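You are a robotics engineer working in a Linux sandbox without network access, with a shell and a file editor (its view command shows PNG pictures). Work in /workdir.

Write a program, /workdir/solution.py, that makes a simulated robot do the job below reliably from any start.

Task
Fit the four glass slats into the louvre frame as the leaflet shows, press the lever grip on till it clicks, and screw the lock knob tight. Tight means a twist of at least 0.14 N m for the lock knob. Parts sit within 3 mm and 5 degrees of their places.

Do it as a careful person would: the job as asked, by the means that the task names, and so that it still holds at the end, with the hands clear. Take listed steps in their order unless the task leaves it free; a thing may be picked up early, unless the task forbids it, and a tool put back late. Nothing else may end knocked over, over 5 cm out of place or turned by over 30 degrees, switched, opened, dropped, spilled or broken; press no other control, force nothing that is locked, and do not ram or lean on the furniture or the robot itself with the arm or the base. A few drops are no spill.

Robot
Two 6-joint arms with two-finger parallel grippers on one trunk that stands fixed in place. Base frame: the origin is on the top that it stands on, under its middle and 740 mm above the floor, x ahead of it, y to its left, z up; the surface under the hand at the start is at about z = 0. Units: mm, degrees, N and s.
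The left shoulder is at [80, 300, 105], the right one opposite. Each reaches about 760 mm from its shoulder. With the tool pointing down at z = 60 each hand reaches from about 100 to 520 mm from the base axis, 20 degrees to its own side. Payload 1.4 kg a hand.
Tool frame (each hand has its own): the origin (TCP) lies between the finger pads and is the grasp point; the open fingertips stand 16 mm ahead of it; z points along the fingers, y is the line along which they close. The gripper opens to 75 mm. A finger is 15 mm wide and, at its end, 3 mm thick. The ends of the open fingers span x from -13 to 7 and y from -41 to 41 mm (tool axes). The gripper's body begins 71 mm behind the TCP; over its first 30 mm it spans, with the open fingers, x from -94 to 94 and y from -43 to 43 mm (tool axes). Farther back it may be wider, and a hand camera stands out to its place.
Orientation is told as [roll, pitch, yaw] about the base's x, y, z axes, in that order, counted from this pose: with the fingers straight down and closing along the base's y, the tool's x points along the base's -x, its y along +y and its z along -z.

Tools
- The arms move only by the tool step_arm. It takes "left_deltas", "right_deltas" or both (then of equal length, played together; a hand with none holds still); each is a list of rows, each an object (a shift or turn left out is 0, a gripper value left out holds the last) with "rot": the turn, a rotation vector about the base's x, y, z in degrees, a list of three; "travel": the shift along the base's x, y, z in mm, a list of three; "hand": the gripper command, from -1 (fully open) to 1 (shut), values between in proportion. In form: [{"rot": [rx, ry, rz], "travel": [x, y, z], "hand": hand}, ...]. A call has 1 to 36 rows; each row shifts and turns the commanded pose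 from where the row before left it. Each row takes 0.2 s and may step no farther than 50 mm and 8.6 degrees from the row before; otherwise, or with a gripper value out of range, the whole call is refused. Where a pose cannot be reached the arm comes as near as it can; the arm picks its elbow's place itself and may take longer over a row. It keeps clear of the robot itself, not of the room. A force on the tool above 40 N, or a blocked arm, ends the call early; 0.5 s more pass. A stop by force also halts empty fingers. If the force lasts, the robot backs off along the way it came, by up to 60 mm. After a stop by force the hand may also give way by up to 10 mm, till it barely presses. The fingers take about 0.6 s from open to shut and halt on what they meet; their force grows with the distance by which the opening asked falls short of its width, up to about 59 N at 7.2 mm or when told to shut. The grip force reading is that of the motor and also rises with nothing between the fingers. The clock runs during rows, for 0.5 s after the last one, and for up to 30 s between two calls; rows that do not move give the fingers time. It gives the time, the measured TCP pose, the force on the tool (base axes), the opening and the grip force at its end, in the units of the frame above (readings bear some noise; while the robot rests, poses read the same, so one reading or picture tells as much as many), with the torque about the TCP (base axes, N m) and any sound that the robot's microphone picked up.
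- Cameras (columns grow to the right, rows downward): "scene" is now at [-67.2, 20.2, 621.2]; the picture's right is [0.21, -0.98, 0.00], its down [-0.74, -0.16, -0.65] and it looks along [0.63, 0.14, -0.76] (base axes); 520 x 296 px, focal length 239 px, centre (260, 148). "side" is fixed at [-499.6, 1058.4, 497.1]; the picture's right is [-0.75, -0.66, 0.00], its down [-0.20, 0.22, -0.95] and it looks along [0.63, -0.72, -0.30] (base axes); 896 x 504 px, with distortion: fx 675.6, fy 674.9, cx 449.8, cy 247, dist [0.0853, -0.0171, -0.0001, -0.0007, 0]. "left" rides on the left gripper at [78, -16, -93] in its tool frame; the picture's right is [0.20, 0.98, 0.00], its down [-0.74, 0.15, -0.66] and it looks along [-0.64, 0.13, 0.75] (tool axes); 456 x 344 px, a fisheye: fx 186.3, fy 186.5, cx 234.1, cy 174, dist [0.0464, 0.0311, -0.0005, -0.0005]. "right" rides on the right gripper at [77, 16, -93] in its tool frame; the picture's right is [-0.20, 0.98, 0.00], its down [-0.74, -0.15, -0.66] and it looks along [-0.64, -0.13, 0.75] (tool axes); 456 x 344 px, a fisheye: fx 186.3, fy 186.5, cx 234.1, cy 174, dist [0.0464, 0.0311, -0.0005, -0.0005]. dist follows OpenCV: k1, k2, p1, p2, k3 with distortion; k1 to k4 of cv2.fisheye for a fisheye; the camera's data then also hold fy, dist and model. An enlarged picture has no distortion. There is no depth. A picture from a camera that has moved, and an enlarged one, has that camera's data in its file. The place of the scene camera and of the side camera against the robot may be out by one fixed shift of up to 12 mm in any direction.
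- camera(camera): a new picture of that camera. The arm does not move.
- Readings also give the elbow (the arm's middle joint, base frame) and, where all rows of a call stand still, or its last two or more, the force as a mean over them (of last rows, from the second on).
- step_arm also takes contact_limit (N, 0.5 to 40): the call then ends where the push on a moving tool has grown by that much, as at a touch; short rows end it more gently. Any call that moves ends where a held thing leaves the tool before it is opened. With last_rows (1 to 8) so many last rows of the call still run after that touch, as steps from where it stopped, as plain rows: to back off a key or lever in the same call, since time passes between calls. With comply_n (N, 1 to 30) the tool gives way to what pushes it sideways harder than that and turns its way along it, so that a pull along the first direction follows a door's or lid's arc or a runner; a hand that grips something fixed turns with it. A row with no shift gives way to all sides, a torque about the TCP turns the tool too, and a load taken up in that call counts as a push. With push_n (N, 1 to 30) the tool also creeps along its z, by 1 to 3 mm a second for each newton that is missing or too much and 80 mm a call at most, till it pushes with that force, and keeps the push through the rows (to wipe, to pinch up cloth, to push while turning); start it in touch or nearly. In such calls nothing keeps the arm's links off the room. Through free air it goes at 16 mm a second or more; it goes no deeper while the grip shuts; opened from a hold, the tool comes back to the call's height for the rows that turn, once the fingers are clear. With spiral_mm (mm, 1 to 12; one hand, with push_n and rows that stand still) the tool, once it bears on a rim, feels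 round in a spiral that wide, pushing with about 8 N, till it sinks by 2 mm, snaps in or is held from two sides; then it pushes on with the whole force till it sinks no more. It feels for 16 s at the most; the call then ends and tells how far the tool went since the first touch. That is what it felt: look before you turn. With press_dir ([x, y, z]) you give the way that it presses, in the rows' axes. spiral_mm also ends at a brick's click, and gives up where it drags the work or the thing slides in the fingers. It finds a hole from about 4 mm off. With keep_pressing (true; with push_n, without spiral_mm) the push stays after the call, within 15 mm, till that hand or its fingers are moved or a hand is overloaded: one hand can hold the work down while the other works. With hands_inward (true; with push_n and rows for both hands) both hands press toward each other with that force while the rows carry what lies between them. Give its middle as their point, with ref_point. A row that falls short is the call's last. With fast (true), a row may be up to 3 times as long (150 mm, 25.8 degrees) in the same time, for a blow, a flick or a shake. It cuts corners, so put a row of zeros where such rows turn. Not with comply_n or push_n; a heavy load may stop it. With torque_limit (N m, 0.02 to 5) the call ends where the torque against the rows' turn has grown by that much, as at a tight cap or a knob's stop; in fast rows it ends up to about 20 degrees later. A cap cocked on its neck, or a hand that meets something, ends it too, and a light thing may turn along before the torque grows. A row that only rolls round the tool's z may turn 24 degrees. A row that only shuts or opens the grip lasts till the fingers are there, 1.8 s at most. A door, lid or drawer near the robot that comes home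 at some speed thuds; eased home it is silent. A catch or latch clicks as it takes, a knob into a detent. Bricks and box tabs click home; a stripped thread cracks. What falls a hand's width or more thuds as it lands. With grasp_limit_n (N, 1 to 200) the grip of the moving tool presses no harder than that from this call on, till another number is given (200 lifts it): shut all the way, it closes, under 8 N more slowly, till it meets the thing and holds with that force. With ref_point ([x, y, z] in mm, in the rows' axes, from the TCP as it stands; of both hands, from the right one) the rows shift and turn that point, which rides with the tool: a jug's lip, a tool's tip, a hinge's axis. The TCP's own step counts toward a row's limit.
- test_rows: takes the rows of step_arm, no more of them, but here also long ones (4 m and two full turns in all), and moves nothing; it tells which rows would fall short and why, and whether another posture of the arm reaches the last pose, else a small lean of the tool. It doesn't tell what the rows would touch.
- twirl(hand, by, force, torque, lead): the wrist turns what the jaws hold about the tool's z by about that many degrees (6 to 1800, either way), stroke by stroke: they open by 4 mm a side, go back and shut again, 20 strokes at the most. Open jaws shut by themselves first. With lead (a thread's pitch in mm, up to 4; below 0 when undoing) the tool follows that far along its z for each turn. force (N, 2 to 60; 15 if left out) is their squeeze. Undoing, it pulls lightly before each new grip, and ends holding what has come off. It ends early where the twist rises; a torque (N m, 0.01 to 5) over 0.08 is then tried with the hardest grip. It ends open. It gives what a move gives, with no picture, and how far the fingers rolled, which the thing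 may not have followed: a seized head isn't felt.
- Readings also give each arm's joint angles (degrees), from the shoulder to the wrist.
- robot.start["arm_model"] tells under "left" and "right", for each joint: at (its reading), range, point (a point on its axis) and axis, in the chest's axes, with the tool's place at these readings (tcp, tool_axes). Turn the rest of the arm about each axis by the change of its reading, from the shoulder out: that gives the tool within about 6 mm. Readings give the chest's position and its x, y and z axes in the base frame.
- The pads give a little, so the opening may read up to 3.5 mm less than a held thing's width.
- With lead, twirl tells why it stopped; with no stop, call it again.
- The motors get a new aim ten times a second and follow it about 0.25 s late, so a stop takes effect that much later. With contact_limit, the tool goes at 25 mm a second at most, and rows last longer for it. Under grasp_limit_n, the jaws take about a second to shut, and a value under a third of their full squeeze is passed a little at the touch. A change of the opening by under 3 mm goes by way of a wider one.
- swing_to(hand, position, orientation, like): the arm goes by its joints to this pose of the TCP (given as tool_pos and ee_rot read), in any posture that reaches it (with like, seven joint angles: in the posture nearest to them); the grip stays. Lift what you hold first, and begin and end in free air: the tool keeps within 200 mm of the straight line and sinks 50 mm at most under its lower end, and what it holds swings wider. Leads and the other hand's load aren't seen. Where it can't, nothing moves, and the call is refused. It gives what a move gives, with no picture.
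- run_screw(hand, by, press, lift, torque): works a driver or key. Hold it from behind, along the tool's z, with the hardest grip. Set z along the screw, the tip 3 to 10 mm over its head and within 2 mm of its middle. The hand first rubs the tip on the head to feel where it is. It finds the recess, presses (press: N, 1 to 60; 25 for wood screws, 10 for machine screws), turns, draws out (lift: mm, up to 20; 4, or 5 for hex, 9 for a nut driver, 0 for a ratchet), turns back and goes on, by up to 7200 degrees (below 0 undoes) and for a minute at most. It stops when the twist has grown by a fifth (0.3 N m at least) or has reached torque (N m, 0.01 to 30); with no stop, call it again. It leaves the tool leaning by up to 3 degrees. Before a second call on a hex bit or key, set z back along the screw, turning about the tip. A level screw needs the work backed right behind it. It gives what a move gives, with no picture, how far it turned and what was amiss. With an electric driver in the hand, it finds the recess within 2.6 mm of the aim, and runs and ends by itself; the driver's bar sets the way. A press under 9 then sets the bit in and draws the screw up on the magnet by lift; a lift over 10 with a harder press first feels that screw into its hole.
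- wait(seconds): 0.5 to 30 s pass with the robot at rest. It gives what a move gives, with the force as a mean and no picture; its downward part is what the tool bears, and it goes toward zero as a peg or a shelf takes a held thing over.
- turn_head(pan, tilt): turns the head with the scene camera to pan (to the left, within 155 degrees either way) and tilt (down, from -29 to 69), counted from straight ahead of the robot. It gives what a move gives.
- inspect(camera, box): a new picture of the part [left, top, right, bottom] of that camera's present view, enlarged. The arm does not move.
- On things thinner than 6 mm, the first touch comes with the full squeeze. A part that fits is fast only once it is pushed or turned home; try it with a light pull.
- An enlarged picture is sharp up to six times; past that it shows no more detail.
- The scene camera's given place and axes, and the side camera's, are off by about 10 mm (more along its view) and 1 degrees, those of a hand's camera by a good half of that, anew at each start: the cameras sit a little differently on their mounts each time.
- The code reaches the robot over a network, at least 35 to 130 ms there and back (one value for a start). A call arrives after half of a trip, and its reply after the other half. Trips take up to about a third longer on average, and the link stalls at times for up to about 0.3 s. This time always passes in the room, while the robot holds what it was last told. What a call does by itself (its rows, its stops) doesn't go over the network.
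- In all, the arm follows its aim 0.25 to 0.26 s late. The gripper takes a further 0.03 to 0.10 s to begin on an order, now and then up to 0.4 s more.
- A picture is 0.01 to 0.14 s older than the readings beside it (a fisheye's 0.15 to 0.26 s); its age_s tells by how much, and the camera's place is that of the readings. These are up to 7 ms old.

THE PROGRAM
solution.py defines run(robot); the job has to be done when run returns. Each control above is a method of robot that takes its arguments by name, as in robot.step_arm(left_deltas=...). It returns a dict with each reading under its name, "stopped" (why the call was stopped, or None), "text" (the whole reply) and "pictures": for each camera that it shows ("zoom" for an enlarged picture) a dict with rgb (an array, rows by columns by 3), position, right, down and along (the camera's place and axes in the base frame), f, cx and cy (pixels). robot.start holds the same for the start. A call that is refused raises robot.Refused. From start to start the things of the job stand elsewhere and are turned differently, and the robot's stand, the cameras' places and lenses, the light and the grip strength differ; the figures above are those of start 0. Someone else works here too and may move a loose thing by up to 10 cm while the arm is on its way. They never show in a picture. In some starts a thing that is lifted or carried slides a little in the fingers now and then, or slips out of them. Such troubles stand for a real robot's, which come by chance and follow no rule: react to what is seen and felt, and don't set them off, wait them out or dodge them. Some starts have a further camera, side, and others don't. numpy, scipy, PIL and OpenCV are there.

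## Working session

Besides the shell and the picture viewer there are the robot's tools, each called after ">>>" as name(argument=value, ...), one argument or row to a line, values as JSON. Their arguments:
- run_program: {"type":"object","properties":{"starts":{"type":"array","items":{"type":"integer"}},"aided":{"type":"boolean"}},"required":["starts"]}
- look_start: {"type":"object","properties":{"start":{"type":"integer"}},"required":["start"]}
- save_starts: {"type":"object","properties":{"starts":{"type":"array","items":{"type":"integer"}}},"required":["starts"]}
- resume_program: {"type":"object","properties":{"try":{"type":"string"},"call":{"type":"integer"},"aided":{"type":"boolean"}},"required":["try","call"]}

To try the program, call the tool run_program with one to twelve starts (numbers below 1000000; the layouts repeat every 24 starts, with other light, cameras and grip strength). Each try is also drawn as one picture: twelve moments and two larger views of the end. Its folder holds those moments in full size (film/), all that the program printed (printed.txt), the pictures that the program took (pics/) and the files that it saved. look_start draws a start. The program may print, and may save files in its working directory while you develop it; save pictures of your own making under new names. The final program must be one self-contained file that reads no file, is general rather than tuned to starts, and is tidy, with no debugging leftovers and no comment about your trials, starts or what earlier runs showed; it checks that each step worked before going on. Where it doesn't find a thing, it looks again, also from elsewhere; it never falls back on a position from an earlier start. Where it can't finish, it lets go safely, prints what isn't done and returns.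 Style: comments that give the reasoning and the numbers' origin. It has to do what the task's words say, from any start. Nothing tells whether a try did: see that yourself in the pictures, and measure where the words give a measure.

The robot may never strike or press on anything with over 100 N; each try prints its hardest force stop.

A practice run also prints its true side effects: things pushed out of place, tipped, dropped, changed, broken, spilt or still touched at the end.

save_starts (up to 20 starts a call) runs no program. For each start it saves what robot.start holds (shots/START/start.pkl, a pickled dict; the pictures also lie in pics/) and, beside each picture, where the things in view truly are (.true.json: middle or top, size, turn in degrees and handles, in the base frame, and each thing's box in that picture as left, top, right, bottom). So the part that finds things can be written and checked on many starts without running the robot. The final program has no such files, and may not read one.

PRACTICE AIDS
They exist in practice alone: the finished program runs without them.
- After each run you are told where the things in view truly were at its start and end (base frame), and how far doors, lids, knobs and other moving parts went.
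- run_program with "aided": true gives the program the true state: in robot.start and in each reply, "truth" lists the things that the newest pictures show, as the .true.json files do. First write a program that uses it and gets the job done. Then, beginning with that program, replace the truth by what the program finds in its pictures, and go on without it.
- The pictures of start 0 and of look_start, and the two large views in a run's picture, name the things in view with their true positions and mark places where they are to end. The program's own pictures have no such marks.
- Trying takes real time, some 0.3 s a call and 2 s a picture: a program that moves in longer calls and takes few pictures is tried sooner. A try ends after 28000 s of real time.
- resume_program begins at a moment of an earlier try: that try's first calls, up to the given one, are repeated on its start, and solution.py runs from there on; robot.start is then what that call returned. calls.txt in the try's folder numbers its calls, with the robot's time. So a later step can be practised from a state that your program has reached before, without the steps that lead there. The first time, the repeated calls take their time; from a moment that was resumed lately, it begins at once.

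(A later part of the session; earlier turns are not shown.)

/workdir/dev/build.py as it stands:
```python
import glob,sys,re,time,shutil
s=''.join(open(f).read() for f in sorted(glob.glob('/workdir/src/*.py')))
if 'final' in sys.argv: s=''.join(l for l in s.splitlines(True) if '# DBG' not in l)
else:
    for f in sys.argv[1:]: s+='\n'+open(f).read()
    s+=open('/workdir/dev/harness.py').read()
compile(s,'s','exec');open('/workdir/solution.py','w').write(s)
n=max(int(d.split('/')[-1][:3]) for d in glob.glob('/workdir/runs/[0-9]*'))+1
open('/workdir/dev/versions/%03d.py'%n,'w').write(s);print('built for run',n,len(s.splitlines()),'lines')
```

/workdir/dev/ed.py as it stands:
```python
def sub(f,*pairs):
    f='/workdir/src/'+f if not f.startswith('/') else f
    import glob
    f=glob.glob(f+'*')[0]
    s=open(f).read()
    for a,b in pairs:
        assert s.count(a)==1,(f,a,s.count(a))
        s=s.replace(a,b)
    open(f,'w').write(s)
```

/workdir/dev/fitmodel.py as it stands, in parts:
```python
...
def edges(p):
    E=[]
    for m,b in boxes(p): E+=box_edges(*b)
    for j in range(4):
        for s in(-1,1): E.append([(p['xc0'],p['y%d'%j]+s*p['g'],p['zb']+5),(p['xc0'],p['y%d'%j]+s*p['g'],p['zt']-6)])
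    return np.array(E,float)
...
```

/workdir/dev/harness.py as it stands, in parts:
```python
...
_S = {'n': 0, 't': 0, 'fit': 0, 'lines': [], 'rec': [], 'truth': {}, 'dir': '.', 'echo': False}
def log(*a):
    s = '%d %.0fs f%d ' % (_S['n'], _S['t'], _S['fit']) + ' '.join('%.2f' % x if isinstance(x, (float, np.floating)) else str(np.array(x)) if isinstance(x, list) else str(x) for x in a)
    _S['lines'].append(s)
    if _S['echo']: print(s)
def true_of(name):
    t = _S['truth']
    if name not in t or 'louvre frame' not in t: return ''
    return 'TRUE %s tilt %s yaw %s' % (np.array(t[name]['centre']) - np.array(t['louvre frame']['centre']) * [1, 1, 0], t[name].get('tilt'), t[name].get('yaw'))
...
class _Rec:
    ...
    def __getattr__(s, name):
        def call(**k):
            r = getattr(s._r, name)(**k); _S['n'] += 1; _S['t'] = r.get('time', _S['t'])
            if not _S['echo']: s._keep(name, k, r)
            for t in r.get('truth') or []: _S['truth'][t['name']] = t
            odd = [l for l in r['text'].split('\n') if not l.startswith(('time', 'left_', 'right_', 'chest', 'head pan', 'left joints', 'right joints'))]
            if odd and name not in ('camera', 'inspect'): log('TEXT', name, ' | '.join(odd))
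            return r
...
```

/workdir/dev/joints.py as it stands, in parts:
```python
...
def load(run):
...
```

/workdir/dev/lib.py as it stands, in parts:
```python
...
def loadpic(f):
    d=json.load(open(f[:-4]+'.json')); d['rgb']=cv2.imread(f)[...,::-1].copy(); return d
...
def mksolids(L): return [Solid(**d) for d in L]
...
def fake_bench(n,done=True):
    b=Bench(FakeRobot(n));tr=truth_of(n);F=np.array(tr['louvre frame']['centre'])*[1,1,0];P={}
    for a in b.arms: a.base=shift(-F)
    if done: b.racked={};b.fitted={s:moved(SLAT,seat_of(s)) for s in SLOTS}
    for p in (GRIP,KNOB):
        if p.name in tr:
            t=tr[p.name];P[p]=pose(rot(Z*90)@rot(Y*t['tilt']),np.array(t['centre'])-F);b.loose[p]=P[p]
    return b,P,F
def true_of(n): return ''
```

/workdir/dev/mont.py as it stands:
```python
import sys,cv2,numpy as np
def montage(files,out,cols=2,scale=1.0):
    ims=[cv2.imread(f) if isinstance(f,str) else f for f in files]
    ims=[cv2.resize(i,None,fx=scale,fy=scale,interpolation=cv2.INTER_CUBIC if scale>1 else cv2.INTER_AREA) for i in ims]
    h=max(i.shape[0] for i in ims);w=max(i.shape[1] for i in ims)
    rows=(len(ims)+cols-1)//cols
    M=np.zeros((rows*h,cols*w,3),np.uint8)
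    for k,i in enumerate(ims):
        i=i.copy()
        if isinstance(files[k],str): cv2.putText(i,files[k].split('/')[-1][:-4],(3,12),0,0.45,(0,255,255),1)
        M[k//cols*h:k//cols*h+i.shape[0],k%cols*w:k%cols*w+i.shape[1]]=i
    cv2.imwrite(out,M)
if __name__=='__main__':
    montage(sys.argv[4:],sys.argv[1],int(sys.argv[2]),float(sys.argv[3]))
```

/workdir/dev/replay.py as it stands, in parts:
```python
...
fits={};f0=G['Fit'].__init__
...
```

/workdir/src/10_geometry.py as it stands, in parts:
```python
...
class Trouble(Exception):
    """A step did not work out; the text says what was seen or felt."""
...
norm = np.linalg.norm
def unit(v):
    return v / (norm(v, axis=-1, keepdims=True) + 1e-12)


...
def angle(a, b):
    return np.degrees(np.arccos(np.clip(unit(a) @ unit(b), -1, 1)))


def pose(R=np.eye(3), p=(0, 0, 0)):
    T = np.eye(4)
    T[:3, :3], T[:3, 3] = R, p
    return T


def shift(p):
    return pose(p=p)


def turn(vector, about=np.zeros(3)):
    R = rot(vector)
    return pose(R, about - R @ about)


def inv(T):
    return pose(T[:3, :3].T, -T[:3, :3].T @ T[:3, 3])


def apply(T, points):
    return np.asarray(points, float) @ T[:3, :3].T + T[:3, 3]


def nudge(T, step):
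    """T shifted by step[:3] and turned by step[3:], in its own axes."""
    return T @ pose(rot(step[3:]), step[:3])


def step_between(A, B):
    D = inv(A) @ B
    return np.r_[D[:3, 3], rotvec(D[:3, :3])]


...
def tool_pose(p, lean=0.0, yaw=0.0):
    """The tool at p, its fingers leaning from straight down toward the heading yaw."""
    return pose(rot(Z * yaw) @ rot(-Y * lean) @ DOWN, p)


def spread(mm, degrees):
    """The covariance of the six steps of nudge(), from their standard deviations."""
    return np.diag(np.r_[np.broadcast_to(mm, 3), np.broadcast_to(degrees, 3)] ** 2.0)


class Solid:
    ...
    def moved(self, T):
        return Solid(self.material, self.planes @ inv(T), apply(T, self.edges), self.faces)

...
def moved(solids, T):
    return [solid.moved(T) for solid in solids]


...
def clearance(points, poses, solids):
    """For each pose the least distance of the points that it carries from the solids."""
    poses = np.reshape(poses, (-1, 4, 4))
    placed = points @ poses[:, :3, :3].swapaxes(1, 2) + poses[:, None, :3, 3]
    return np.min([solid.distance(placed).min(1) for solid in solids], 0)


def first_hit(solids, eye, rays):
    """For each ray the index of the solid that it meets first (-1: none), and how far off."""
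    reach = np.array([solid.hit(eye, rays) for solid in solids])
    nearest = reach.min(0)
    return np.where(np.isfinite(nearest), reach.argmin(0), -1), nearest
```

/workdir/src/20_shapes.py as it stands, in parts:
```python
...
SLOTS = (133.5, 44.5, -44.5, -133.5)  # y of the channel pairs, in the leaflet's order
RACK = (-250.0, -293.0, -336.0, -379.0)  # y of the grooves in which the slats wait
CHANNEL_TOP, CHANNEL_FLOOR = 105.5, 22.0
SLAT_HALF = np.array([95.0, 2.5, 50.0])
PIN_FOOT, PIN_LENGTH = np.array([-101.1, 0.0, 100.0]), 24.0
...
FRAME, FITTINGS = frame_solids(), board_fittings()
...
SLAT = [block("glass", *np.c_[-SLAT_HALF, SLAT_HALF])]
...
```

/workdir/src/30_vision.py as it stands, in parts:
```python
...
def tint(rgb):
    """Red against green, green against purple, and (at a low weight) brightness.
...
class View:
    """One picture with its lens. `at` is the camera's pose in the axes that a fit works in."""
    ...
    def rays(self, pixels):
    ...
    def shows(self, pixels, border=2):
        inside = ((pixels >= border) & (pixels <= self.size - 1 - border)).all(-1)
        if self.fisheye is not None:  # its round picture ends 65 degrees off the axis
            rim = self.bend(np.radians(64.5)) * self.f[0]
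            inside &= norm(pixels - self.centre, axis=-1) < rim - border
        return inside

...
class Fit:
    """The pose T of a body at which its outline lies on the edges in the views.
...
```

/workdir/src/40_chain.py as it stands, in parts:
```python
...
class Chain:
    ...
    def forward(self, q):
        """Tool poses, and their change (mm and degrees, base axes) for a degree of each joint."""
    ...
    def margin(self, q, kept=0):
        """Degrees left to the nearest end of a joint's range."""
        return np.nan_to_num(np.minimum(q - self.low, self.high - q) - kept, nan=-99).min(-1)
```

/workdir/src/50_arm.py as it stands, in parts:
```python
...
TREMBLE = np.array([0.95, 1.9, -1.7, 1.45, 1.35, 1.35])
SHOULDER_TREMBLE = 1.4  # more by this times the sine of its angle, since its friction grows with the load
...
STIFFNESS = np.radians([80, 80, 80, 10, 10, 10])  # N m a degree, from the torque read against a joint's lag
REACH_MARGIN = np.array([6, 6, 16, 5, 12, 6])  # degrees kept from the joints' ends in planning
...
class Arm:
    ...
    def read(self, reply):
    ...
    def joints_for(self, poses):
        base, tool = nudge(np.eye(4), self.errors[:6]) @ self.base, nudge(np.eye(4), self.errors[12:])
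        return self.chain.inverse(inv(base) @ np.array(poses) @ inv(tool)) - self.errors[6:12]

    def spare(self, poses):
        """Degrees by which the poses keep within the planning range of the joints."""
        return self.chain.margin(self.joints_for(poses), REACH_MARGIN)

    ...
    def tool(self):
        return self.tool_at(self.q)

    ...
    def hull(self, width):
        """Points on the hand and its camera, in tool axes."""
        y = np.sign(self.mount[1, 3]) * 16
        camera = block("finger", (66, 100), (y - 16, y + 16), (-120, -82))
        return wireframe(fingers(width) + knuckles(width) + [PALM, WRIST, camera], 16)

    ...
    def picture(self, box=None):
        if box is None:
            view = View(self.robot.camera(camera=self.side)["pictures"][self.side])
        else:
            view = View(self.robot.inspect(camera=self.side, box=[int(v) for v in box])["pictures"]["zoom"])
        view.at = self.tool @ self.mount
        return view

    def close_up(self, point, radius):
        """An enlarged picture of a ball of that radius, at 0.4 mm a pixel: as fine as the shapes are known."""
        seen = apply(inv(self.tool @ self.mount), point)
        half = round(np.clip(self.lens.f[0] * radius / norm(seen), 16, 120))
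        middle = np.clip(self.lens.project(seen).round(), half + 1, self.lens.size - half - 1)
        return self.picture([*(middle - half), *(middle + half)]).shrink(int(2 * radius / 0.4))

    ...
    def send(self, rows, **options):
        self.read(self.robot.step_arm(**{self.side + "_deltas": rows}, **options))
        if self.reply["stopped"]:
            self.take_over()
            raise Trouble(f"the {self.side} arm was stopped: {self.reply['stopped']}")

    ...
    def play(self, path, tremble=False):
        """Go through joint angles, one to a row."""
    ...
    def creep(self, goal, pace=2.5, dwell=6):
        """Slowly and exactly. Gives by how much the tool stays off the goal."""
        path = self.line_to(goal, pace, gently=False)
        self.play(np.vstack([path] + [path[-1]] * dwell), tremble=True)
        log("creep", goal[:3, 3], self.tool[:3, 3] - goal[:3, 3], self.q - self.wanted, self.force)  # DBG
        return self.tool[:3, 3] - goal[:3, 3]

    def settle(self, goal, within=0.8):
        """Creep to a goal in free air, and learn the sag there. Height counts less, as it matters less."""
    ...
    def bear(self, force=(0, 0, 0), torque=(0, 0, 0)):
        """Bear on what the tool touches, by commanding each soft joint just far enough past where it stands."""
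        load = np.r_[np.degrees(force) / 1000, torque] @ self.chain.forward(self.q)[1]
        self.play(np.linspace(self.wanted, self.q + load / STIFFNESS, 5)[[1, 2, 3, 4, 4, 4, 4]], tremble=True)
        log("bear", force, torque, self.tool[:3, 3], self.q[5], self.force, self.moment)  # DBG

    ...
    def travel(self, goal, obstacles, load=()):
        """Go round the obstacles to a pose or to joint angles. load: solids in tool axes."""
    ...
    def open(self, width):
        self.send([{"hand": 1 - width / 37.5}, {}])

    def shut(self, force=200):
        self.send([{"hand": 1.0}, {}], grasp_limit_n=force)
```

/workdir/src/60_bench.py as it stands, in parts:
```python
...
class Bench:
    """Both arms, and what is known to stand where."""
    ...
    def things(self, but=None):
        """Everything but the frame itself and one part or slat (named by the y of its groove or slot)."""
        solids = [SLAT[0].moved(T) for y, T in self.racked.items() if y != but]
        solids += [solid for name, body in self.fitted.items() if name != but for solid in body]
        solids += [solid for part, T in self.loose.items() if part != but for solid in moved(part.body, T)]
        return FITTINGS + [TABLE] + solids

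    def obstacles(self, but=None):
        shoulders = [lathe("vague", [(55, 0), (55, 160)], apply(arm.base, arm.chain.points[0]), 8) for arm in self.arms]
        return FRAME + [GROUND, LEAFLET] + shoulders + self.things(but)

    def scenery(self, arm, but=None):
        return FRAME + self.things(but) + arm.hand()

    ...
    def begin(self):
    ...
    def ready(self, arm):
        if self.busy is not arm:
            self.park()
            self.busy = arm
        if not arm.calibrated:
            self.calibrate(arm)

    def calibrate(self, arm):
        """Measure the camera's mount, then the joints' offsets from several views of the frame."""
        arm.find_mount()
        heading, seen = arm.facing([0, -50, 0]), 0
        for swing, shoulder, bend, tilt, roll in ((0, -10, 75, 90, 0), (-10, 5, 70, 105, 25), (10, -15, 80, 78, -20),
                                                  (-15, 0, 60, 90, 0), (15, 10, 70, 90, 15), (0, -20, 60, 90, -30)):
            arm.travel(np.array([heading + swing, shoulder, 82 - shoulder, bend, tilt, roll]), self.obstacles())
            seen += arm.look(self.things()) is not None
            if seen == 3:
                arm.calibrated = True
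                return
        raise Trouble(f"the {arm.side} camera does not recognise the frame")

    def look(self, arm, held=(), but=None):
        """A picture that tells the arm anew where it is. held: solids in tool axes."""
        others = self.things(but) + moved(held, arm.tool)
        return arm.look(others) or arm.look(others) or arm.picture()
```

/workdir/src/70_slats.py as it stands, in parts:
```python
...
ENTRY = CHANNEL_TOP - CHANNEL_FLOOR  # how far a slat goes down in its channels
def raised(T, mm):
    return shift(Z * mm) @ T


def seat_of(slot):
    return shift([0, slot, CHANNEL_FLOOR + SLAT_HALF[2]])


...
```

```bash
cd /workdir && for s in 62 54; do awk '/strokes/{p=1}p' runs/019_start$s/log.txt | grep -v ' look \| M ' | sed 's/\[ */[/g; s/ *\]/]/g' | tr -s ' ' | sed 's/\(near lock knob [^]]*]\).*TRUE/\1 TRUE/' | cut -c1-150 | head -28; done; grep -h "TEXT" runs/019_start62/log.txt | tail -2 | cut -c1-400
```

```text
237 579s f116 strokes 30.65 -149.35
238 580s f116 creep [-113.2 -89. 113.] [-0.61 -0.2 -0.43] [0.22 0.51 -0.53 0.62 0.23 -0.06] [0.4 -0.4 -0.8]
241 582s f118 near lock knob [-112.8 -88.75 101.06] TRUE [-113. -89. 100.] tilt 0 yaw 156.0
244 599s f118 stroke 0 [0.4 0.25 6.61] [-0.4 -1.8 2.7] [0.02 -0.03 0.03] 27.40 1.07
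248 618s f118 stroke 1 [0.4 0.25 6.16] [0.6 -2.6 3.] [0.02 0.02 0.07] 26.20 1.15
252 636s f118 stroke 2 [0.4 0.25 5.71] [0.2 -3.8 1.7] [0.03 -0.03 0.07] 26.10 1.06
256 655s f118 stroke 3 [0.4 0.25 5.26] [0.1 -2.2 1.3] [-0.17 -0.08 0.06] 26.30 1.14
259 656s f120 near lock knob [-112.67 -88.74 99.43] TRUE [-113. -89. 98.] tilt 0 yaw 177.0
262 674s f120 stroke 4 [0.53 0.26 4.98] [-0.2 -2.3 3.2] [-0.03 -0.01 0.1] 26.30 1.03
266 693s f120 stroke 5 [0.53 0.26 4.53] [1.1 -2.7 0.4] [0. -0.02 0.07] 26.20 0.82
270 711s f120 stroke 6 [0.53 0.26 4.08] [-0.8 -1.7 1.2] [-0.09 -0.03 0.06] 26.40 1.23
274 730s f120 stroke 7 [0.53 0.26 3.63] [0.1 -2.9 2.8] [0.06 0.04 0.06] 26.20 1.13
277 731s f122 near lock knob [-112.84 -88.72 97.15] TRUE [-113. -89. 96.] tilt 0 yaw 177.0
280 748s f122 stroke 8 [0.36 0.28 2.7] [0.4 -2.5 2.1] [-0.09 0.02 0.08] 26.40 1.11
284 767s f122 stroke 9 [0.36 0.28 2.25] [-0.6 -3.1 1.6] [-0.05 0.02 0.06] 26.30 1.02
288 786s f122 stroke 10 [0.36 0.28 1.8] [-0.1 -2.2 2.6] [-0.09 0.02 0.08] 26.30 1.21
292 805s f122 stroke 11 [0.36 0.28 1.35] [-1. -3.3 3.1] [-0.15 -0.09 0.12] 26.20 1.63
295 806s f124 near lock knob [-112.71 -88.66 95.32] TRUE [-113. -89. 94.] tilt 0 yaw 178.0
298 819s f124 TEXT step_arm stopped in row 13 (left hand): the held thing left the tool; the commanded pose is now the measured one
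298 819s f124 stroke stopped 12 [0.49 0.34 0.87] [1.6 -1. 1.3] [0.01 -0.01 -0.02] 0.00
301 821s f127 near lock knob [-113.65 -89.06 95.] TRUE [-113. -89. 94.] tilt 0 yaw 172.0
302 825s f127 creep [-113.65 -89.06 108.] [-2.42 5.22 0.99] [-0.13 -0.85 1.14 0.27 0.35 1.45] [-0.6 0.2 0.]
304 826s f127 M0 TRUE [-113. -89. 94.] tilt 0 yaw 172.0
305 829s f127 bear (0, 0, 0) [-0. -0. -0.15] [-115.02 -82.53 109.14] 0.70 [0.6 -1.1 1.5] [0.05 0.07 0.]
307 831s f127 bear (0, 0, 0) [-0. -0. -0.3] [-115.42 -82.71 109.3] 0.60 [0.3 -1.1 0.1] [0.04 0.14 0.03]
309 834s f127 bear (0, 0, 0) [-0. -0. -0.3] [-115.99 -82.7 109.03] 0.41 [0.3 -1.4 -0.1] [0.05 0.15 0.02]
311 836s f127 bear (0, 0, 0) [-0. -0. -0.45] [-116.19 -82.91 109.01] -0.01 [1. -0.7 -0.8] [-0.06 0.17 0.15]
313 839s f127 bear (0, 0, 0) [-0. -0. -0.6] [-116.24 -83.27 108.82] -1.10 [2.7 -2.5 0.7] [-0.06 0.38 0.22]
224 557s f116 strokes 30.16 -149.84
225 561s f116 creep [-113.2 -89. 113.] [1.91 -2.33 1.42] [-0.18 0.91 -1.23 0.36 0.27 1.52] [-0.4 -0.8 -0.3]
228 562s f119 near lock knob [-113.02 -88.88 100.34] TRUE [-113. -89. 100.] tilt 0 yaw 114.0
231 580s f119 stroke 0 [0.18 0.12 5.89] [-0.6 -1.6 1.2] [-0.1 -0.09 0.09] 27.40 1.18
235 598s f119 stroke 1 [0.18 0.12 5.44] [-1.1 -2.1 1.8] [-0.01 -0.09 0.06] 27.40 1.07
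239 617s f119 stroke 2 [0.18 0.12 4.99] [-1.4 -1.1 1.] [-0.09 -0.13 0.11] 26.10 1.18
243 635s f119 stroke 3 [0.18 0.12 4.54] [0.8 -3.1 0.6] [0.07 -0.03 0.07] 26.10 0.99
246 636s f121 near lock knob [-112.93 -88.85 98.63] TRUE [-113. -89. 98.] tilt 0 yaw 139.0
249 654s f121 stroke 4 [0.27 0.15 4.18] [-0.8 -2.5 0.4] [-0.14 -0.15 0.05] 26.10 1.09
253 673s f121 stroke 5 [0.27 0.15 3.73] [-1. -1.8 1.7] [-0.12 -0.09 0.06] 26.40 0.89
257 691s f121 stroke 6 [0.27 0.15 3.28] [-0.5 -0.7 1.1] [-0.13 -0.08 0.06] 26.10 1.41
261 710s f121 stroke 7 [0.27 0.15 2.83] [-0.2 -2.3 1.3] [-0.07 -0.12 0.09] 26.40 1.31
264 711s f123 near lock knob [-112.86 -88.81 96.59] TRUE [-113. -89. 96.] tilt 0 yaw 140.0
267 728s f123 stroke 8 [0.34 0.19 2.14] [-0.6 -2. 1.2] [-0.07 -0.1 0.1] 26.40 1.21
271 747s f123 stroke 9 [0.34 0.19 1.69] [-0.3 -2.9 1.6] [0.05 -0.01 0.08] 26.10 1.11
275 765s f123 stroke 10 [0.34 0.19 1.24] [-0.5 -1.8 1.8] [-0.09 -0.12 0.08] 26.40 1.00
279 784s f123 TEXT step_arm stopped in row 34 (left hand): the held thing left the tool; the commanded pose is now the measured one
279 784s f123 stroke stopped 11 [0.34 0.19 0.79] [-0.7 -0.9 0.] [0.03 0.01 -0.01] 9.60
282 785s f125 near lock knob [-112.88 -88.83 94.57] TRUE [-113. -89. 94.] tilt 0 yaw -156.0
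283 790s f125 creep [-112.88 -88.83 107.57] [2.23 2.65 1.82] [-0.84 0.39 -0.72 1.15 -0.14 0.55] [-0.2 0.6 -0.6]
285 792s f125 M0 TRUE [-113. -89. 94.] tilt 0 yaw -157.0
286 794s f125 bear (0, 0, 0) [-0. -0. -0.15] [-115.33 -88.34 109.66] 5.19 [-2.4 0.1 -0.3] [-0.03 -0.22 -0.02]
288 797s f125 bear (0, 0, 0) [-0. -0. -0.3] [-115.3 -88.51 109.88] 5.01 [-2.5 -0.2 0.1] [0.06 -0.27 0.02]
290 799s f125 bear (0, 0, 0) [-0. -0. -0.3] [-115.42 -88.38 109.93] 5.00 [-2. 0.5 -0.6] [-0.01 -0.26 0.03]
292 802s f125 bear (0, 0, 0) [-0. -0. -0.45] [-115.5 -88.41 109.94] 4.82 [-2.4 0.9 0.3] [0.04 -0.33 0.2]
294 804s f125 bear (0, 0, 0) [-0. -0. -0.6] [-115.57 -88.77 110.01] 4.62 [-2.3 -0.2 -0.3] [0.11 -0.29 0.22]
296 806s f125 bear (0, 0, 0) [-0. -0. -0.8] [-115.53 -88.76 110.05] 4.20 [-2.2 -0.2 0.2] [0.22 -0.47 0.44]
298 809s f125 bear (0, 0, 0) [-0. -0. -1.] [-115.52 -89.08 110.16] 3.72 [-3.2 -1.5 0.1] [0.21 -0.4 0.6]
201 501s f91 TEXT step_arm heard: snap
298 819s f124 TEXT step_arm stopped in row 13 (left hand): the held thing left the tool; the commanded pose is now the measured one
```

View /workdir/runs/019_start55/film/11_246s.png

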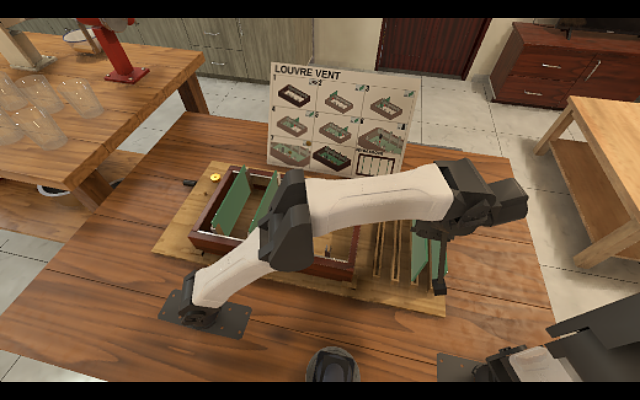

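```bash
cd /workdir && ls runs/019_start55/film; cat > dev/exp11.py <<'E'
def run(robot):
    b=Bench(robot);b.begin();a=b.arms[1];b.ready(a);a.open(75)
    a.travel(tool_pose([-140,-293,110],50),b.obstacles());a.settle(a.goal,3);b.look(a)
    a.close_up([-100,-293,28],30);a.close_up([-100,-250,28],30)
    a.travel(a.chain.at*0+[-40,-10,100,70,90,0],b.obstacles());q=a.wanted
    for k in range(3):
        a.play([q]*10,tremble=True);log('before',a.q-q)
        try: a.send([{'rot':[0,0,6]}]*8,torque_limit=.02,contact_limit=.5)
        except Trouble as e: log(e)
        log(robot.test_rows(right_deltas=[{}])['text'])
        if k:
            r=a.reply;t=r['time']
            a.read(robot.swing_to(hand='right',position=list(r['right_tool_pos']),orientation=list(r['right_ee_rot']),like=list(r['right_joint angles'])))
            log('swung',step_between(a.aim,a.told),a.reply['time']-t)
        a.play(np.linspace(a.wanted,q,8));a.play([q]*10,tremble=True);log('after',a.q-q)
E
sed -i 's/arm.look(self.things())/arm.look(FRAME, self.things())/; s/arm.look(others) or arm.look(others)/arm.look(FRAME, others) or arm.look(FRAME, others)/' src/60_bench.py; python3 dev/build.py dev/exp11.py
```

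```text
00_0s.png
01_19s.png
02_37s.png
03_57s.png
04_78s.png
05_97s.png
06_110s.png
07_132s.png
08_158s.png
09_187s.png
10_211s.png
11_246s.png
built for run 22 1564 lines
```

>>> run_program(
  starts=[53],
  aided=true,
)

```text
start 53: the program ran to its end; ended at 92 s after 42 calls; force stops 0; side effects: none; picture: runs/022_start53/film.png
truly, at the start (base frame, mm): glass slat middle [365.0, -160.0, 62.0], turned -90.0 degrees; glass slat middle [365.0, -203.0, 62.0], turned -90.0 degrees; glass slat middle [365.0, -246.0, 62.0], turned -90.0 degrees; glass slat middle [365.0, -292.0, 62.0], turned -90.0 degrees; lever grip middle [338.0, 415.0, 20.0], turned 159.0 degrees; lock knob middle [277.0, 427.0, 9.0], turned 122.0 degrees; louvre work board middle [385.0, 40.0, 17.0], turned -90.0 degrees; louvre frame middle [365.0, 90.0, 68.0], turned -90.0 degrees; louvre leaflet middle [675.0, 64.0, 133.0], turned -91.0 degrees
truly, at the end (base frame, mm): glass slat middle [365.0, -160.0, 62.0], turned -90.0 degrees; glass slat middle [365.0, -203.0, 62.0], turned -90.0 degrees; glass slat middle [365.0, -246.0, 62.0], turned -90.0 degrees; glass slat middle [365.0, -292.0, 62.0], turned -90.0 degrees; lever grip middle [338.0, 415.0, 20.0], turned 159.0 degrees; lock knob middle [277.0, 427.0, 9.0], turned 122.0 degrees; louvre frame middle [365.0, 90.0, 68.0], turned -90.0 degrees
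```

```bash
cd /workdir && dev/lg 022_start53 . 22 330; ls runs/022_start53/pics | tail -8
```

```text
20 50s f10 creep [-140. -293. 110.] [-1.52 0.14 -1.03] [0.18 0.02 0.01 0.34 -0.31 0.02] [-0.6 -0.2 -0.5]
21 50s f12 look right [-1.76 2.04 -2.39 -0.06 0.19 -0.19] 0.71 151 [0.79 0.68 0.45 0.18 0.11 0.1]
26 65s f12 before [0.08 0.21 0.2 -0.11 0.31 0.01]
27 66s f12 TEXT step_arm stopped in row 3 (right hand): the force on the tool changed by as much as was asked; the commanded pose now lies on the row's line, as far along as the tool got
27 66s f12 the right arm was stopped: stopped in row 3 (right hand): the force on the tool changed by as much as was asked; the commanded pose now lies on the row's line, as far along as the tool got
28 66s f12 TEXT test_rows every row is in reach
28 66s f12 every row is in reach
30 72s f12 after [0.2 0.26 -0.02 0.21 0.81 0.89]
31 74s f12 before [0.07 0.15 0.07 0.21 0.71 0.8]
32 76s f12 TEXT step_arm stopped in row 3 (right hand): the force on the tool changed by as much as was asked; the commanded pose now lies on the row's line, as far along as the tool got
32 76s f12 the right arm was stopped: stopped in row 3 (right hand): the force on the tool changed by as much as was asked; the commanded pose now lies on the row's line, as far along as the tool got
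33 76s f12 TEXT test_rows every row is in reach
33 76s f12 every row is in reach
34 77s f12 swung [0.01 0.36 0.1 -0.03 0. 0.19] 0.80
36 82s f12 after [-0.02 0.1 0.13 0.02 0.02 -0.1]
37 85s f12 before [0.2 0.11 0.11 0.1 0.21 0.08]
38 86s f12 TEXT step_arm stopped in row 2 (right hand): the force on the tool changed by as much as was asked; the commanded pose now lies on the row's line, as far along as the tool got
38 86s f12 the right arm was stopped: stopped in row 2 (right hand): the force on the tool changed by as much as was asked; the commanded pose now lies on the row's line, as far along as the tool got
39 86s f12 TEXT test_rows every row is in reach
39 86s f12 every row is in reach
40 87s f12 swung [0.01 0.5 -0. -0.07 -0. 0.09] 0.80
42 92s f12 after [0.11 0.06 0.29 -0.09 0.1 0.]
021_right.json
021_right.png
027_right.json
027_right.png
028_zoom.json
028_zoom.png
029_zoom.json
029_zoom.png
```

```bash
cd /workdir && python3 -c "
import sys;sys.path.insert(0,'dev')
from mont import montage
montage(['runs/022_start53/pics/028_zoom.png','runs/022_start53/pics/029_zoom.png'],'/tmp/a.png',2,.7)"
```

```text
(no output)
```

View /tmp/a.png

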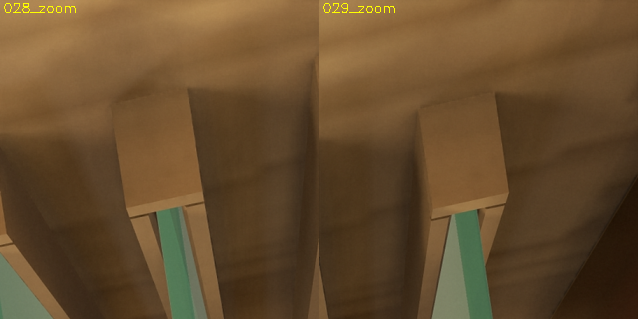

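```bash
cd /workdir && cat > /tmp/t6.py <<'E'
exec(open('/workdir/dev/lib.py').read())
b,P,F=fake_bench(0,False)
for F,k,side in (((315,90),0,0),((365,90),0,0),((315,90),1,0),((315,90),1,1),((365,90),1,1),((365,140),1,0),((365,140),2,1),((315,190),2,0),((365,190),2,0)):
    for a in b.arms: a.base=shift([-F[0],-F[1],0])
    a=b.arms[side];s=''
    for lean in (50,55,60,65,70,75):
        g=tool_pose([-40,0,50-18],lean);T=b.racked[RACK[k]];S=seat_of(SLOTS[k])
        P=np.array([T,raised(T,46),raised(S,ENTRY+12),S])@g;q=a.joints_for(P)
        s+=' | %3.0f %3.0f m%3.0f c%2.0f'%(q[1,2],q[2,2],a.chain.margin(q,[6,6,5,5,12,6]).min(),min(99,clearance(a.hull(28),P,b.obstacles()[:len(FRAME)+4]).min()))
    print(F,k,a.side[0],s)
print([clearance(a.hull(28),tool_pose([-40,0,32],l),SLAT) for l in (50,55,60,65,70,75)])
v=View(loadpic('/workdir/runs/022_start53/pics/028_zoom.png'));print(v.size)
E
python3 /tmp/t6.py; python3 dev/replay.py 022_start53 12 12 q; python3 - <<'E'
exec(open('/workdir/dev/lib.py').read())
f=pickle.load(open('/tmp/fits.pkl','rb'))[12]
B=mksolids(f['body']);P=B[0].edges.reshape(-1,3);Q=FRAME[0].edges.reshape(-1,3)
R=Rotation.align_vectors(P-P.mean(0),Q-Q.mean(0))[0].as_matrix();cam=inv(f['T']@pose(R,P.mean(0)-R@Q.mean(0)))
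for n,pts in (('028',[(113,103),(188,88),(131,218),(204,202),(129,211),(203,193)]),('029',[(421-319,107),(494-319,93),(432-319,220),(506-319,203),(432-319,209),(508-319,192)])):
    v=View(loadpic(f'/workdir/runs/022_start53/pics/{n}_zoom.png'));r=v.rays(np.array(pts)/.7)@cam[:3,:3].T;e=cam[:3,3]
    foot=e+r[:2]*((12-e[2])/r[:2,2:]);print(foot);top=e+r[4:]*((foot[:,0].mean()-e[0])/r[4:,:1]);print(top,e+r[2:4]*((top[:,2].mean()-e[2])/r[2:4,2:]))
E
```

```text
(315, 90) 0 l  |  44 124 m  9 c19 |  50 128 m 14 c16 |  56 132 m 15 c12 |  61 137 m 10 c10 |  67 141 m  6 c10 |  72 146 m  1 c 5
(365, 90) 0 l  |  39 121 m 12 c19 |  48 126 m 20 c16 |  56 131 m 17 c12 |  63 136 m 12 c10 |  70 141 m  7 c10 |  77 146 m  2 c 7
(315, 90) 1 l  | nan 115 m-99 c14 | nan 119 m-99 c 9 | nan 123 m-99 c 4 |  27 128 m  8 c-1 |  40 132 m  8 c-2 |  49 137 m  3 c-2
(315, 90) 1 r  | 137  32 m -4 c14 | 141  42 m  3 c 9 | 145  50 m 10 c 4 | 150  57 m 10 c-1 | 154  63 m  6 c-2 | 159  70 m  1 c-2
(365, 90) 1 r  | 134  22 m -2 c14 | 139  40 m 10 c 9 | 144  50 m 17 c 4 | 148  59 m 12 c-1 | 153  67 m  7 c-2 | 158  75 m  2 c-2
(365, 140) 1 l  |  44 118 m 15 c14 |  52 123 m 23 c 9 |  60 128 m 20 c 4 |  66 133 m 16 c-1 |  73 138 m 11 c-2 |  79 144 m  6 c-2
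(365, 140) 2 r  | 134  55 m 14 c14 | 138  62 m 21 c 9 | 143  69 m 17 c 4 | 148  75 m 13 c-1 | 153  82 m  8 c-2 | 158  89 m  3 c-2
(315, 190) 2 l  |  53 116 m 13 c14 |  58 121 m 18 c 9 |  63 125 m 18 c 4 |  68 129 m 13 c-1 |  73 134 m  8 c-2 |  78 139 m  3 c-2
(365, 190) 2 l  |  49 114 m 18 c14 |  56 119 m 25 c 9 |  63 124 m 20 c 4 |  69 129 m 16 c-1 |  76 134 m 11 c-2 |  82 140 m  7 c-2
[array([11.5]), array([11.01]), array([6.07]), array([4.57]), array([6.]), array([6.96])]
[456 456]
[[-102.88 -301.14   12.  ]
 [-102.07 -285.09   12.  ]]
[[-102.47 -301.2    34.77]
 [-102.47 -285.19   34.36]] [[ -99.07 -301.38   34.56]
 [ -99.19 -285.3    34.56]]
[[-103.04 -258.15   12.  ]
 [-102.03 -242.28   12.  ]]
[[-102.54 -258.9    34.01]
 [-102.54 -242.47   33.9 ]] [[ -97.82 -258.54   33.95]
 [ -98.28 -242.16   33.95]]
```

```bash
cd /workdir && python3 - <<'E'
import sys;sys.path.insert(0,'dev')
from ed import sub
sub('20',('(-106, 106), (y - 11, y + 11), (12, 34))','(-103, 103), (y - 9, y + 9), (12, RACK_TOP))'),
('CHANNEL_TOP, CHANNEL_FLOOR = 105.5, 22.0\n','CHANNEL_TOP, CHANNEL_FLOOR, RACK_TOP = 105.5, 22.0, 34.0\n'),
('PIN_FOOT, PIN_LENGTH =','SLAT_WEIGHT = 2.33  # 95 cm3 of glass at 2.5 g/cm3\nPIN_FOOT, PIN_LENGTH ='))
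sub('50',('''        self.lead = np.zeros(6)  # what is added to them against sag
''','''        self.lead = np.zeros(6)  # what is added to them against the sag that isn't foreseen
        self.hold()

    def hold(self, body=(), held=np.eye(4), weight=0.0):
        """Note what the fingers have: its solids, its pose in tool axes and its weight."""
        self.body, self.held, self.weight = body, held, weight
'''),
('''        self.read(self.robot.step_arm(**{self.side + "_deltas": rows}, **options))
        if self.reply["stopped"]:
            self.take_over()
            raise Trouble(f"the {self.side} arm was stopped: {self.reply['stopped']}")

    def take_over(self):
        """Go on from where the arm stands, after the robot has set the command itself."""
        self.aim, self.wanted = self.told, self.q
''','''        try:
            self.read(self.robot.step_arm(**{self.side + "_deltas": rows}, **options))
            reason = self.reply["stopped"]
        except self.robot.Refused as refusal:
            reason = f"refused: {refusal}"
        if reason:
            self.take_over()
            raise Trouble(f"the {self.side} arm {reason}")

    def take_over(self):
        """After a stop the command is not known exactly; a swing to where the tool stands sets it anew."""
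        self.aim, self.wanted = self.told, self.q
        position, orientation, like = (list(self.reply[self.side + key])
                                       for key in ("_tool_pos", "_ee_rot", "_joint angles"))
        with contextlib.suppress(self.robot.Refused):
            self.read(self.robot.swing_to(hand=self.side, position=position, orientation=orientation, like=like))

    def sag(self, path):
        """By how much the joints give way to the load, and to about 0.7 N at the wrist that the motors overlook."""
        T, slopes = self.chain.forward(path)
        lever = T[:, :3, :3] @ (0.7 * np.array([-44, 0, -170]) + self.weight * self.held[:3, 3])
        torques = np.einsum("nk,nkj->nj", np.cross(lever, -Z), slopes[:, 3:])
        return (torques - (0.7 + self.weight) * np.degrees(slopes[:, 2])) / 1000 / STIFFNESS
'''),
('''        commands = np.array(path) + self.lead
        if tremble:
            size = TREMBLE + np.outer(np.sin(np.radians(commands[:, 1])), np.eye(6)[1] * SHOULDER_TREMBLE)
            commands += size * (-1) ** np.arange(len(path))[::-1, None]
        # The last row stands still, so that the next picture, which is 0.25 s old, shows the arm at rest.
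        commands = np.vstack([commands] + [path[-1] + self.lead] * (1 + tremble))
''','''        commands = path + self.lead - self.sag(path)
        size = TREMBLE + np.outer(np.sin(np.radians(commands[:, 1])), np.eye(6)[1] * SHOULDER_TREMBLE)
        shake = tremble * size * (-1) ** np.arange(len(path))[::-1, None]
        # The last row stands still, so that the next picture, which is 0.25 s old, shows the arm at rest.
        commands = np.vstack([commands + shake] + [commands[-1]] * (1 + tremble))
'''),
('''        """Creep to a goal in free air, and learn the sag there. Height counts less, as it matters less."""
        for gain in (0.9, 0.7, 0.5, 0.4):
            miss = norm(self.creep(goal, pace=4, dwell=9) * [1, 1, 0.4])
            if miss < within and norm(step_between(goal, self.tool)[3:]) < 0.5 * within:
                return
            self.lead = np.clip(self.lead + gain * (self.wanted - self.q), -5, 5)
        if miss > 4:
''','''        """Creep to a goal in free air, and learn the sag there. Height counts less, as it matters less."""
        for gain in (0.55, 0.4, 0.3, 0.25):
            miss = norm(self.creep(goal, pace=4, dwell=9) * [1, 1, 0.3])
            if miss < within and norm(step_between(goal, self.tool)[3:]) < 0.6 * within:
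                return
            if norm(self.force + Z * self.weight) > 8:  # in free air it reads 5 N at most
                return
            # Each try also errs at random by 1 mm of reach. With the elbow nearly straight
            # that is several degrees, which must not be taken for sag.
            calm = min((self.q[2] - self.chain.low[2]) / 70, 1) ** 2
            self.lead = np.clip(self.lead + gain * (self.wanted - self.q) * [1, calm, calm, calm, 1, 1], -2, 2)
        if miss > 7:
'''),
('''    def travel(self, goal, obstacles, load=()):
        """Go round the obstacles to a pose or to joint angles. load: solids in tool axes."""''','''    def travel(self, goal, obstacles):
        """Go round the obstacles to a pose or to joint angles."""'''),
('for solid in load])','for solid in moved(self.body, self.held)])'),
('''        self.play(path)

    def open(self, width):
''','''        self.lead = self.lead / 2  # it was learnt in another posture
        self.play(path)

    def rise(self, mm):
        """Straight up, as far as the arm gets."""
        heights = [height for height in np.linspace(0, mm, 9) if self.spare(raised(self.goal, height)) > -3]
        self.creep(raised(self.goal, max(heights, default=0)), pace=5, dwell=0)

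    def open(self, width):
        self.hold()
'''))
sub('10',('import itertools','import contextlib\nimport itertools'),('def turn(vector','def raised(T, mm):\n    return shift(Z * mm) @ T\n\n\ndef turn(vector'))
sub('60',('''    def look(self, arm, held=(), but=None):
        """A picture that tells the arm anew where it is. held: solids in tool axes."""
        others = self.things(but) + moved(held, arm.tool)
        return arm.look(FRAME, others) or arm.look(FRAME, others) or arm.picture()
''','''    def look(self, arm):
        """A picture that tells the arm anew where it is. Slats that are in make up for what they hide."""
        slats = [solid for slot in SLOTS for solid in self.fitted.get(slot, [])]
        others = self.things() + moved(arm.body, arm.tool @ arm.held)
        return (arm.look(FRAME + slats, [solid for solid in others if solid not in slats])
                or arm.look(FRAME, others) or arm.picture())
'''),
('''        self.busy = None  # the arm''','''        self.source = None  # the pose from which the thing in the hand was taken
        self.busy = None  # the arm'''))
E
cat > src/70_slats.py <<'E'
# ---------------------------------------------------------------- slats

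SLAT_OPENING = 28  # leaves 11 mm to the slat and 13 mm to its neighbours in the rack
LOWER_CORNERS = np.array([[-1, 0, -1], [1, 0, -1]]) * SLAT_HALF
ENTRY = CHANNEL_TOP - CHANNEL_FLOOR  # how far a slat goes down in its channels
BITE = 18  # the TCP goes this far under the slat's top edge
OVER_EDGE = BITE + 16 + 12  # this far over its grasp, the fingertips clear the slat by 12 mm


def seat_of(slot):
    return shift([0, slot, CHANNEL_FLOOR + SLAT_HALF[2]])


def plan_slat(bench, places):
    """The arm and the grasp (the tool in the slat's axes) that serve all these places of a slat.

    The grasp lies just so far off the middle that the camera sees the slat's near end. More lean
    brings the wrist nearer, and is used to keep the elbow bent: a stretched arm is less exact.
    """
    plans = []
    for arm in bench.arms:
        choices = np.array(list(itertools.product(range(-60, -19, 10), range(15, 66, 5), (0, 180))))
        grasps = np.array([turn(Z * yaw) @ tool_pose([x, 0, SLAT_HALF[2] - BITE], lean) for x, lean, yaw in choices])
        q = np.array([arm.joints_for(place @ grasps) for place in places])
        stretch = np.maximum(60 - (q[..., 2].min(0) - arm.chain.low[2]), 0)
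        x, lean, _ = choices.T
        costs = abs(x + 16 + 0.5 * lean) + 0.7 * abs(lean - 25) + 0.04 * stretch ** 2
        usable = arm.chain.margin(q, REACH_MARGIN).min(0) > 0
        plans += [(cost, arm, grasp) for cost, grasp in zip(costs[usable], grasps[usable])]
    fixed = [solid for solid in bench.obstacles() if solid.material != "glass"]
    for _, arm, grasp in sorted(plans, key=lambda plan: plan[0]):
        hull = arm.hull(SLAT_OPENING)
        if min(clearance(hull, grasp, SLAT).min(), clearance(hull, np.array(places) @ grasp, fixed).min()) > 8:
            log("plan", arm.side, grasp[0, 3], angle(grasp[:3, 2], -Z), arm.joints_for(np.array(places) @ grasp)[:, 2])  # DBG
            return arm, grasp
    raise Trouble("no arm reaches both the slat and its channels")


def share_of_glass(view, T, others):
    """How much of what would be seen of a slat at T is green."""
    points = apply(T, np.mgrid[-0.9:0.9:13j, 0:1, -0.9:0.9:9j].reshape(3, -1).T * SLAT_HALF)
    eye, pixels = view.at[:3, 3], view.pixels(points)
    free = view.shows(pixels) & (first_hit(others, eye, unit(points - eye))[1] > norm(points - eye, axis=1))
    columns, rows = pixels[free].round().astype(int).T
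    return (tint(view.rgb[rows, columns])[:, 0] < 0.1).sum() / max(free.sum(), 5)


def see_slat(view, others, guess, pivot, tries):
    """The pose of a slat near the guess, or None.

    It is taken to shift and turn with the pose pivot. tries: pairs of a nudge of that to start from and a prior.
    """
    body, best, found = moved(SLAT, inv(pivot) @ guess), 0.55, None
    for step, prior in tries:
        fit = Fit([view], body, nudge(pivot, step), prior, others, 3)
        T = fit.T @ inv(pivot) @ guess
        log("slat", step_between(guess, T), fit.support, fit.count, share_of_glass(view, T, others), T[:3, 3], true_of("glass slat", T[:3, 3]))  # DBG
        if fit.support > best and fit.count > 30 and share_of_glass(view, T, others) > 0.6:
            best, found = fit.support + 0.04, T  # a later, wilder try has to be clearly better
        if best > 0.9:
            break
    return found


def see_standing_slat(bench, arm, place, name):
    """A slat in a groove or in channels. It has 2 mm of play along them, and may lean by 4 degrees."""
    tries = [(np.r_[0, 0, up, lean, 0, 0], spread((2, 0.7, 1.5 + up / 2), (1.5, 0.3 + up / 10, 0.4)))
             for up, lean in ((0, 0), (0, 3), (0, -3), (10, 0), (30, 0))]
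    view = bench.look(arm)
    return see_slat(view, bench.scenery(arm, name), place, raised(place, -SLAT_HALF[2]), tries)


def see_held_slat(bench, arm):
    """Look at the frame and at the slat in the fingers, and note how it is held."""
    if arm.width < 1:
        raise Trouble("the slat has left the fingers")
    view = bench.look(arm)
    # The pads keep it in their plane, but within that it may have slid down and swung.
    down = -arm.tool[2, :3] * [1, 0, 1]
    tries = [(np.zeros(6), spread((2, 0.4, 2), (0.7, 1.5, 0.6)))]
    tries += [(np.r_[down * slide, 0, swing, 0], spread((6, 0.5, 6), (1, 5, 1)))
              for slide, swing in ((0, 0), (8, 0), (-6, 0), (18, 0), (6, 12), (6, -12), (6, 28), (6, -28))]
    slat = see_slat(view, bench.scenery(arm), arm.tool @ arm.held, arm.tool, tries)
    if slat is None:
        raise Trouble("the slat is not seen in the fingers")
    arm.held = inv(arm.tool) @ slat


def grasp_slat(bench, name, places):
    """Take hold of the slat that stands at the first of the places; gives the arm, or None if no slat is there."""
    arm, grasp = plan_slat(bench, places)
    while not arm.calibrated:
        bench.ready(arm)
        arm, grasp = plan_slat(bench, places)
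    bench.ready(arm)
    arm.open(SLAT_OPENING)
    arm.travel(raised(places[0] @ grasp, OVER_EDGE + 6), bench.obstacles())
    arm.settle(raised(places[0] @ grasp, OVER_EDGE), within=3)
    slat = see_standing_slat(bench, arm, places[0], name)
    if slat is None:
        return None
    slat = raised(shift(apply(slat, -Z * SLAT_HALF[2])), SLAT_HALF[2])  # the closing fingers set it upright
    arm.settle(raised(slat @ grasp, OVER_EDGE), within=3)
    arm.settle(slat @ grasp, within=1.5)
    arm.shut()
    log("width", arm.width, arm.reply[arm.side + "_grip_force"])  # DBG
    if not 1 < arm.width < 8:
        raise Trouble("the fingers have not shut on the slat")
    arm.hold(SLAT, inv(arm.tool) @ slat, SLAT_WEIGHT)
    return arm


def ease_down(arm, force):
    """Bear down, and give way to all other sides, till the tool sinks no more."""
    for _ in range(12):
        before = arm.tool[2, 3]
        arm.bear(force=-Z * force)
        if before - arm.tool[2, 3] < 1.5:
            return


def set_in(bench, arm, place, depth):
    """Carry the slat over channels or a groove of that depth, line it up and lower it to their floor."""
    arm.travel(raised(place, depth + 20) @ inv(arm.held), bench.obstacles())
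    # If it meets the rim although it looks lined up, the look errs: then it is tried a little aside.
    for aside in ((0, 0), (0, 0), (2.5, 0), (-2.5, 0), (0, 1.5), (0, -1.5), (0, 3), (0, -3)):
        target = shift([*aside, 0]) @ place
        for height in (12, 7, 7, 7, 7):
            above = raised(target, depth + height)
            arm.settle(above @ inv(arm.held), within=0.9 if height == 7 else 3)
            see_held_slat(bench, arm)
            off = apply(arm.tool @ arm.held, LOWER_CORNERS) - apply(above, LOWER_CORNERS)
            log("off", *off)  # DBG
            if height == 7 and abs(off[:, :2]).max() < 1.2 and np.ptp(off[:, 2]) < 3:
                break
        for height in [*np.arange(depth - 10, 8, -19), 0]:
            if arm.creep(raised(target, height) @ inv(arm.held), dwell=3)[2] > 6:
                break
        ease_down(arm, 5)
        if (arm.tool @ arm.held)[2, 3] > place[2, 3] + 6:
            see_held_slat(bench, arm)  # it may be down all the same, having slid in the fingers
        if apply(inv(place) @ arm.tool @ arm.held, LOWER_CORNERS)[:, 2].max() + SLAT_HALF[2] < depth / 2:
            return
        arm.creep(raised(target, depth + 12) @ inv(arm.held), pace=4, dwell=0)
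    raise Trouble("the slat does not go in")


def release(arm, width, height):
    """Take the strain out of the arm, open and rise."""
    arm.hold()
    arm.bear()
    arm.open(width)
    arm.rise(height)


def fit_slat(bench, slot):
    seat, arm = seat_of(slot), bench.busy
    if not (arm and arm.body):
        if not bench.racked:
            raise Trouble("no slat is left in the rack")
        groove = max(bench.racked)
        bench.source = bench.racked[groove]
        arm = grasp_slat(bench, groove, [bench.source, raised(bench.source, 46), raised(seat, ENTRY + 20), seat])
        del bench.racked[groove]
        if arm is None:
            raise Trouble("no slat stands in this groove")
        arm.creep(raised(arm.goal, 40), pace=4, dwell=0)
    see_held_slat(bench, arm)
    set_in(bench, arm, seat, ENTRY)
    for force in (10, 16, None):
        release(arm, SLAT_OPENING, OVER_EDGE + 6)
        slat = see_standing_slat(bench, arm, seat, slot)
        if slat is None:
            raise Trouble("the slat is not seen in its channels")
        bench.fitted[slot] = moved(SLAT, slat)
        if slat[2, 3] - seat[2, 3] < 3:
            bench.fitted[slot] = moved(SLAT, seat)
            return
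        arm = force and grasp_slat(bench, slot, [slat, seat])
        if arm is None:
            raise Trouble("the slat sticks in its channels")
        ease_down(arm, force)


E
python3 - <<'E'
import sys;sys.path.insert(0,'/workdir/dev')
from ed import sub
sub('/workdir/dev/harness.py',('''def true_of(name):
    t = _S['truth']
''','''def true_of(name, near=None):
    t = _S['truth']
    if near is not None:
        L = [np.array(x['centre']) - np.array(t['louvre frame']['centre']) * [1, 1, 0] for x in _S.get('all', []) if x['name'] == name and 'louvre frame' in t]
        return 'ERR %s' % (near - min(L, key=lambda p: norm(p - near))).round(1) if L else ''
'''),('''            for t in r.get('truth') or []:''','''            _S['all'] = r.get('truth') or []
            for t in r.get('truth') or []:'''))
sub('/workdir/dev/lib.py',("def true_of(n)","def true_of(*n)"))
E
cat > /tmp/t6.py <<'E'
exec(open('/workdir/dev/lib.py').read())
L=[]
def log(*a): L.append(a)
for F in [(x,y) for x in (315,365) for y in (90,140,190,240,290)]:
    b,P,_=fake_bench(0,False);b.loose={};s='';t0=time.time()
    for a in b.arms: a.base=shift([-F[0],-F[1],0]);a.width=5
    for g,sl in zip(RACK,SLOTS):
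        T=b.racked[g];S=seat_of(sl)
        try: a,gr=plan_slat(b,[T,raised(T,46),raised(S,ENTRY+20),S])
        except Trouble: s+=' NONE';del b.racked[g];continue
        del b.racked[g];s+=' | %s x%d l%d e%d'%(a.side[0],L[-1][2],round(L[-1][3]),L[-1][4].min())
        for slide in (0,15):
            held=inv(gr)@shift(-Z*slide);a.wanted=a.joints_for(raised(T@gr,40))[0];a.hold(SLAT,held);a.play=lambda p:L.append(p)
            try: a.travel(raised(S,ENTRY+20)@inv(held),b.obstacles());s+=' %d'%len(L[-1])
            except Trouble: s+=' X'
        b.fitted[sl]=moved(SLAT,S)
    print(F,s,'%.1f'%(time.time()-t0))
E
python3 /tmp/t6.py
```

```text
(315, 90)  | l x-50 l60 e55 43 47 | r x-40 l55 e37 45 X | r x-40 l45 e69 32 34 | r x-30 l25 e75 27 27 1.3
(315, 140)  | l x-40 l45 e65 35 34 | l x-40 l55 e54 42 39 | r x-40 l55 e60 35 37 | r x-30 l30 e66 28 30 1.4
(315, 190)  | l x-30 l25 e65 40 40 | l x-40 l45 e68 32 36 | l x-40 l55 e58 33 37 | r x-40 l45 e65 32 34 1.6
(315, 240)  | l x-30 l25 e81 44 47 | l x-30 l25 e68 32 34 | l x-40 l45 e71 34 33 | l x-50 l65 e70 29 33 1.7
(315, 290)  | l x-30 l25 e93 50 50 | l x-30 l25 e83 39 41 | l x-30 l25 e70 25 30 | l x-30 l30 e58 28 27 1.9
(365, 90)  | l x-50 l65 e62 40 44 | r x-40 l55 e34 47 X | r x-40 l45 e65 32 34 | r x-30 l25 e66 24 26 1.0
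(365, 140)  | l x-40 l50 e67 33 33 | l x-40 l55 e52 39 37 | r x-40 l55 e59 37 39 | r x-30 l35 e64 28 30 1.0
(365, 190)  | l x-30 l30 e61 37 37 | l x-40 l50 e69 35 34 | l x-40 l55 e56 35 35 | r x-40 l50 e67 31 33 1.3
(365, 240)  | l x-30 l25 e73 40 42 | l x-30 l30 e64 31 33 | l x-40 l45 e67 31 31 | l x-50 l65 e72 32 32 1.5
(365, 290)  | l x-30 l25 e85 44 45 | l x-30 l25 e75 35 35 | l x-30 l30 e67 30 29 | l x-40 l45 e69 28 28 1.9
```

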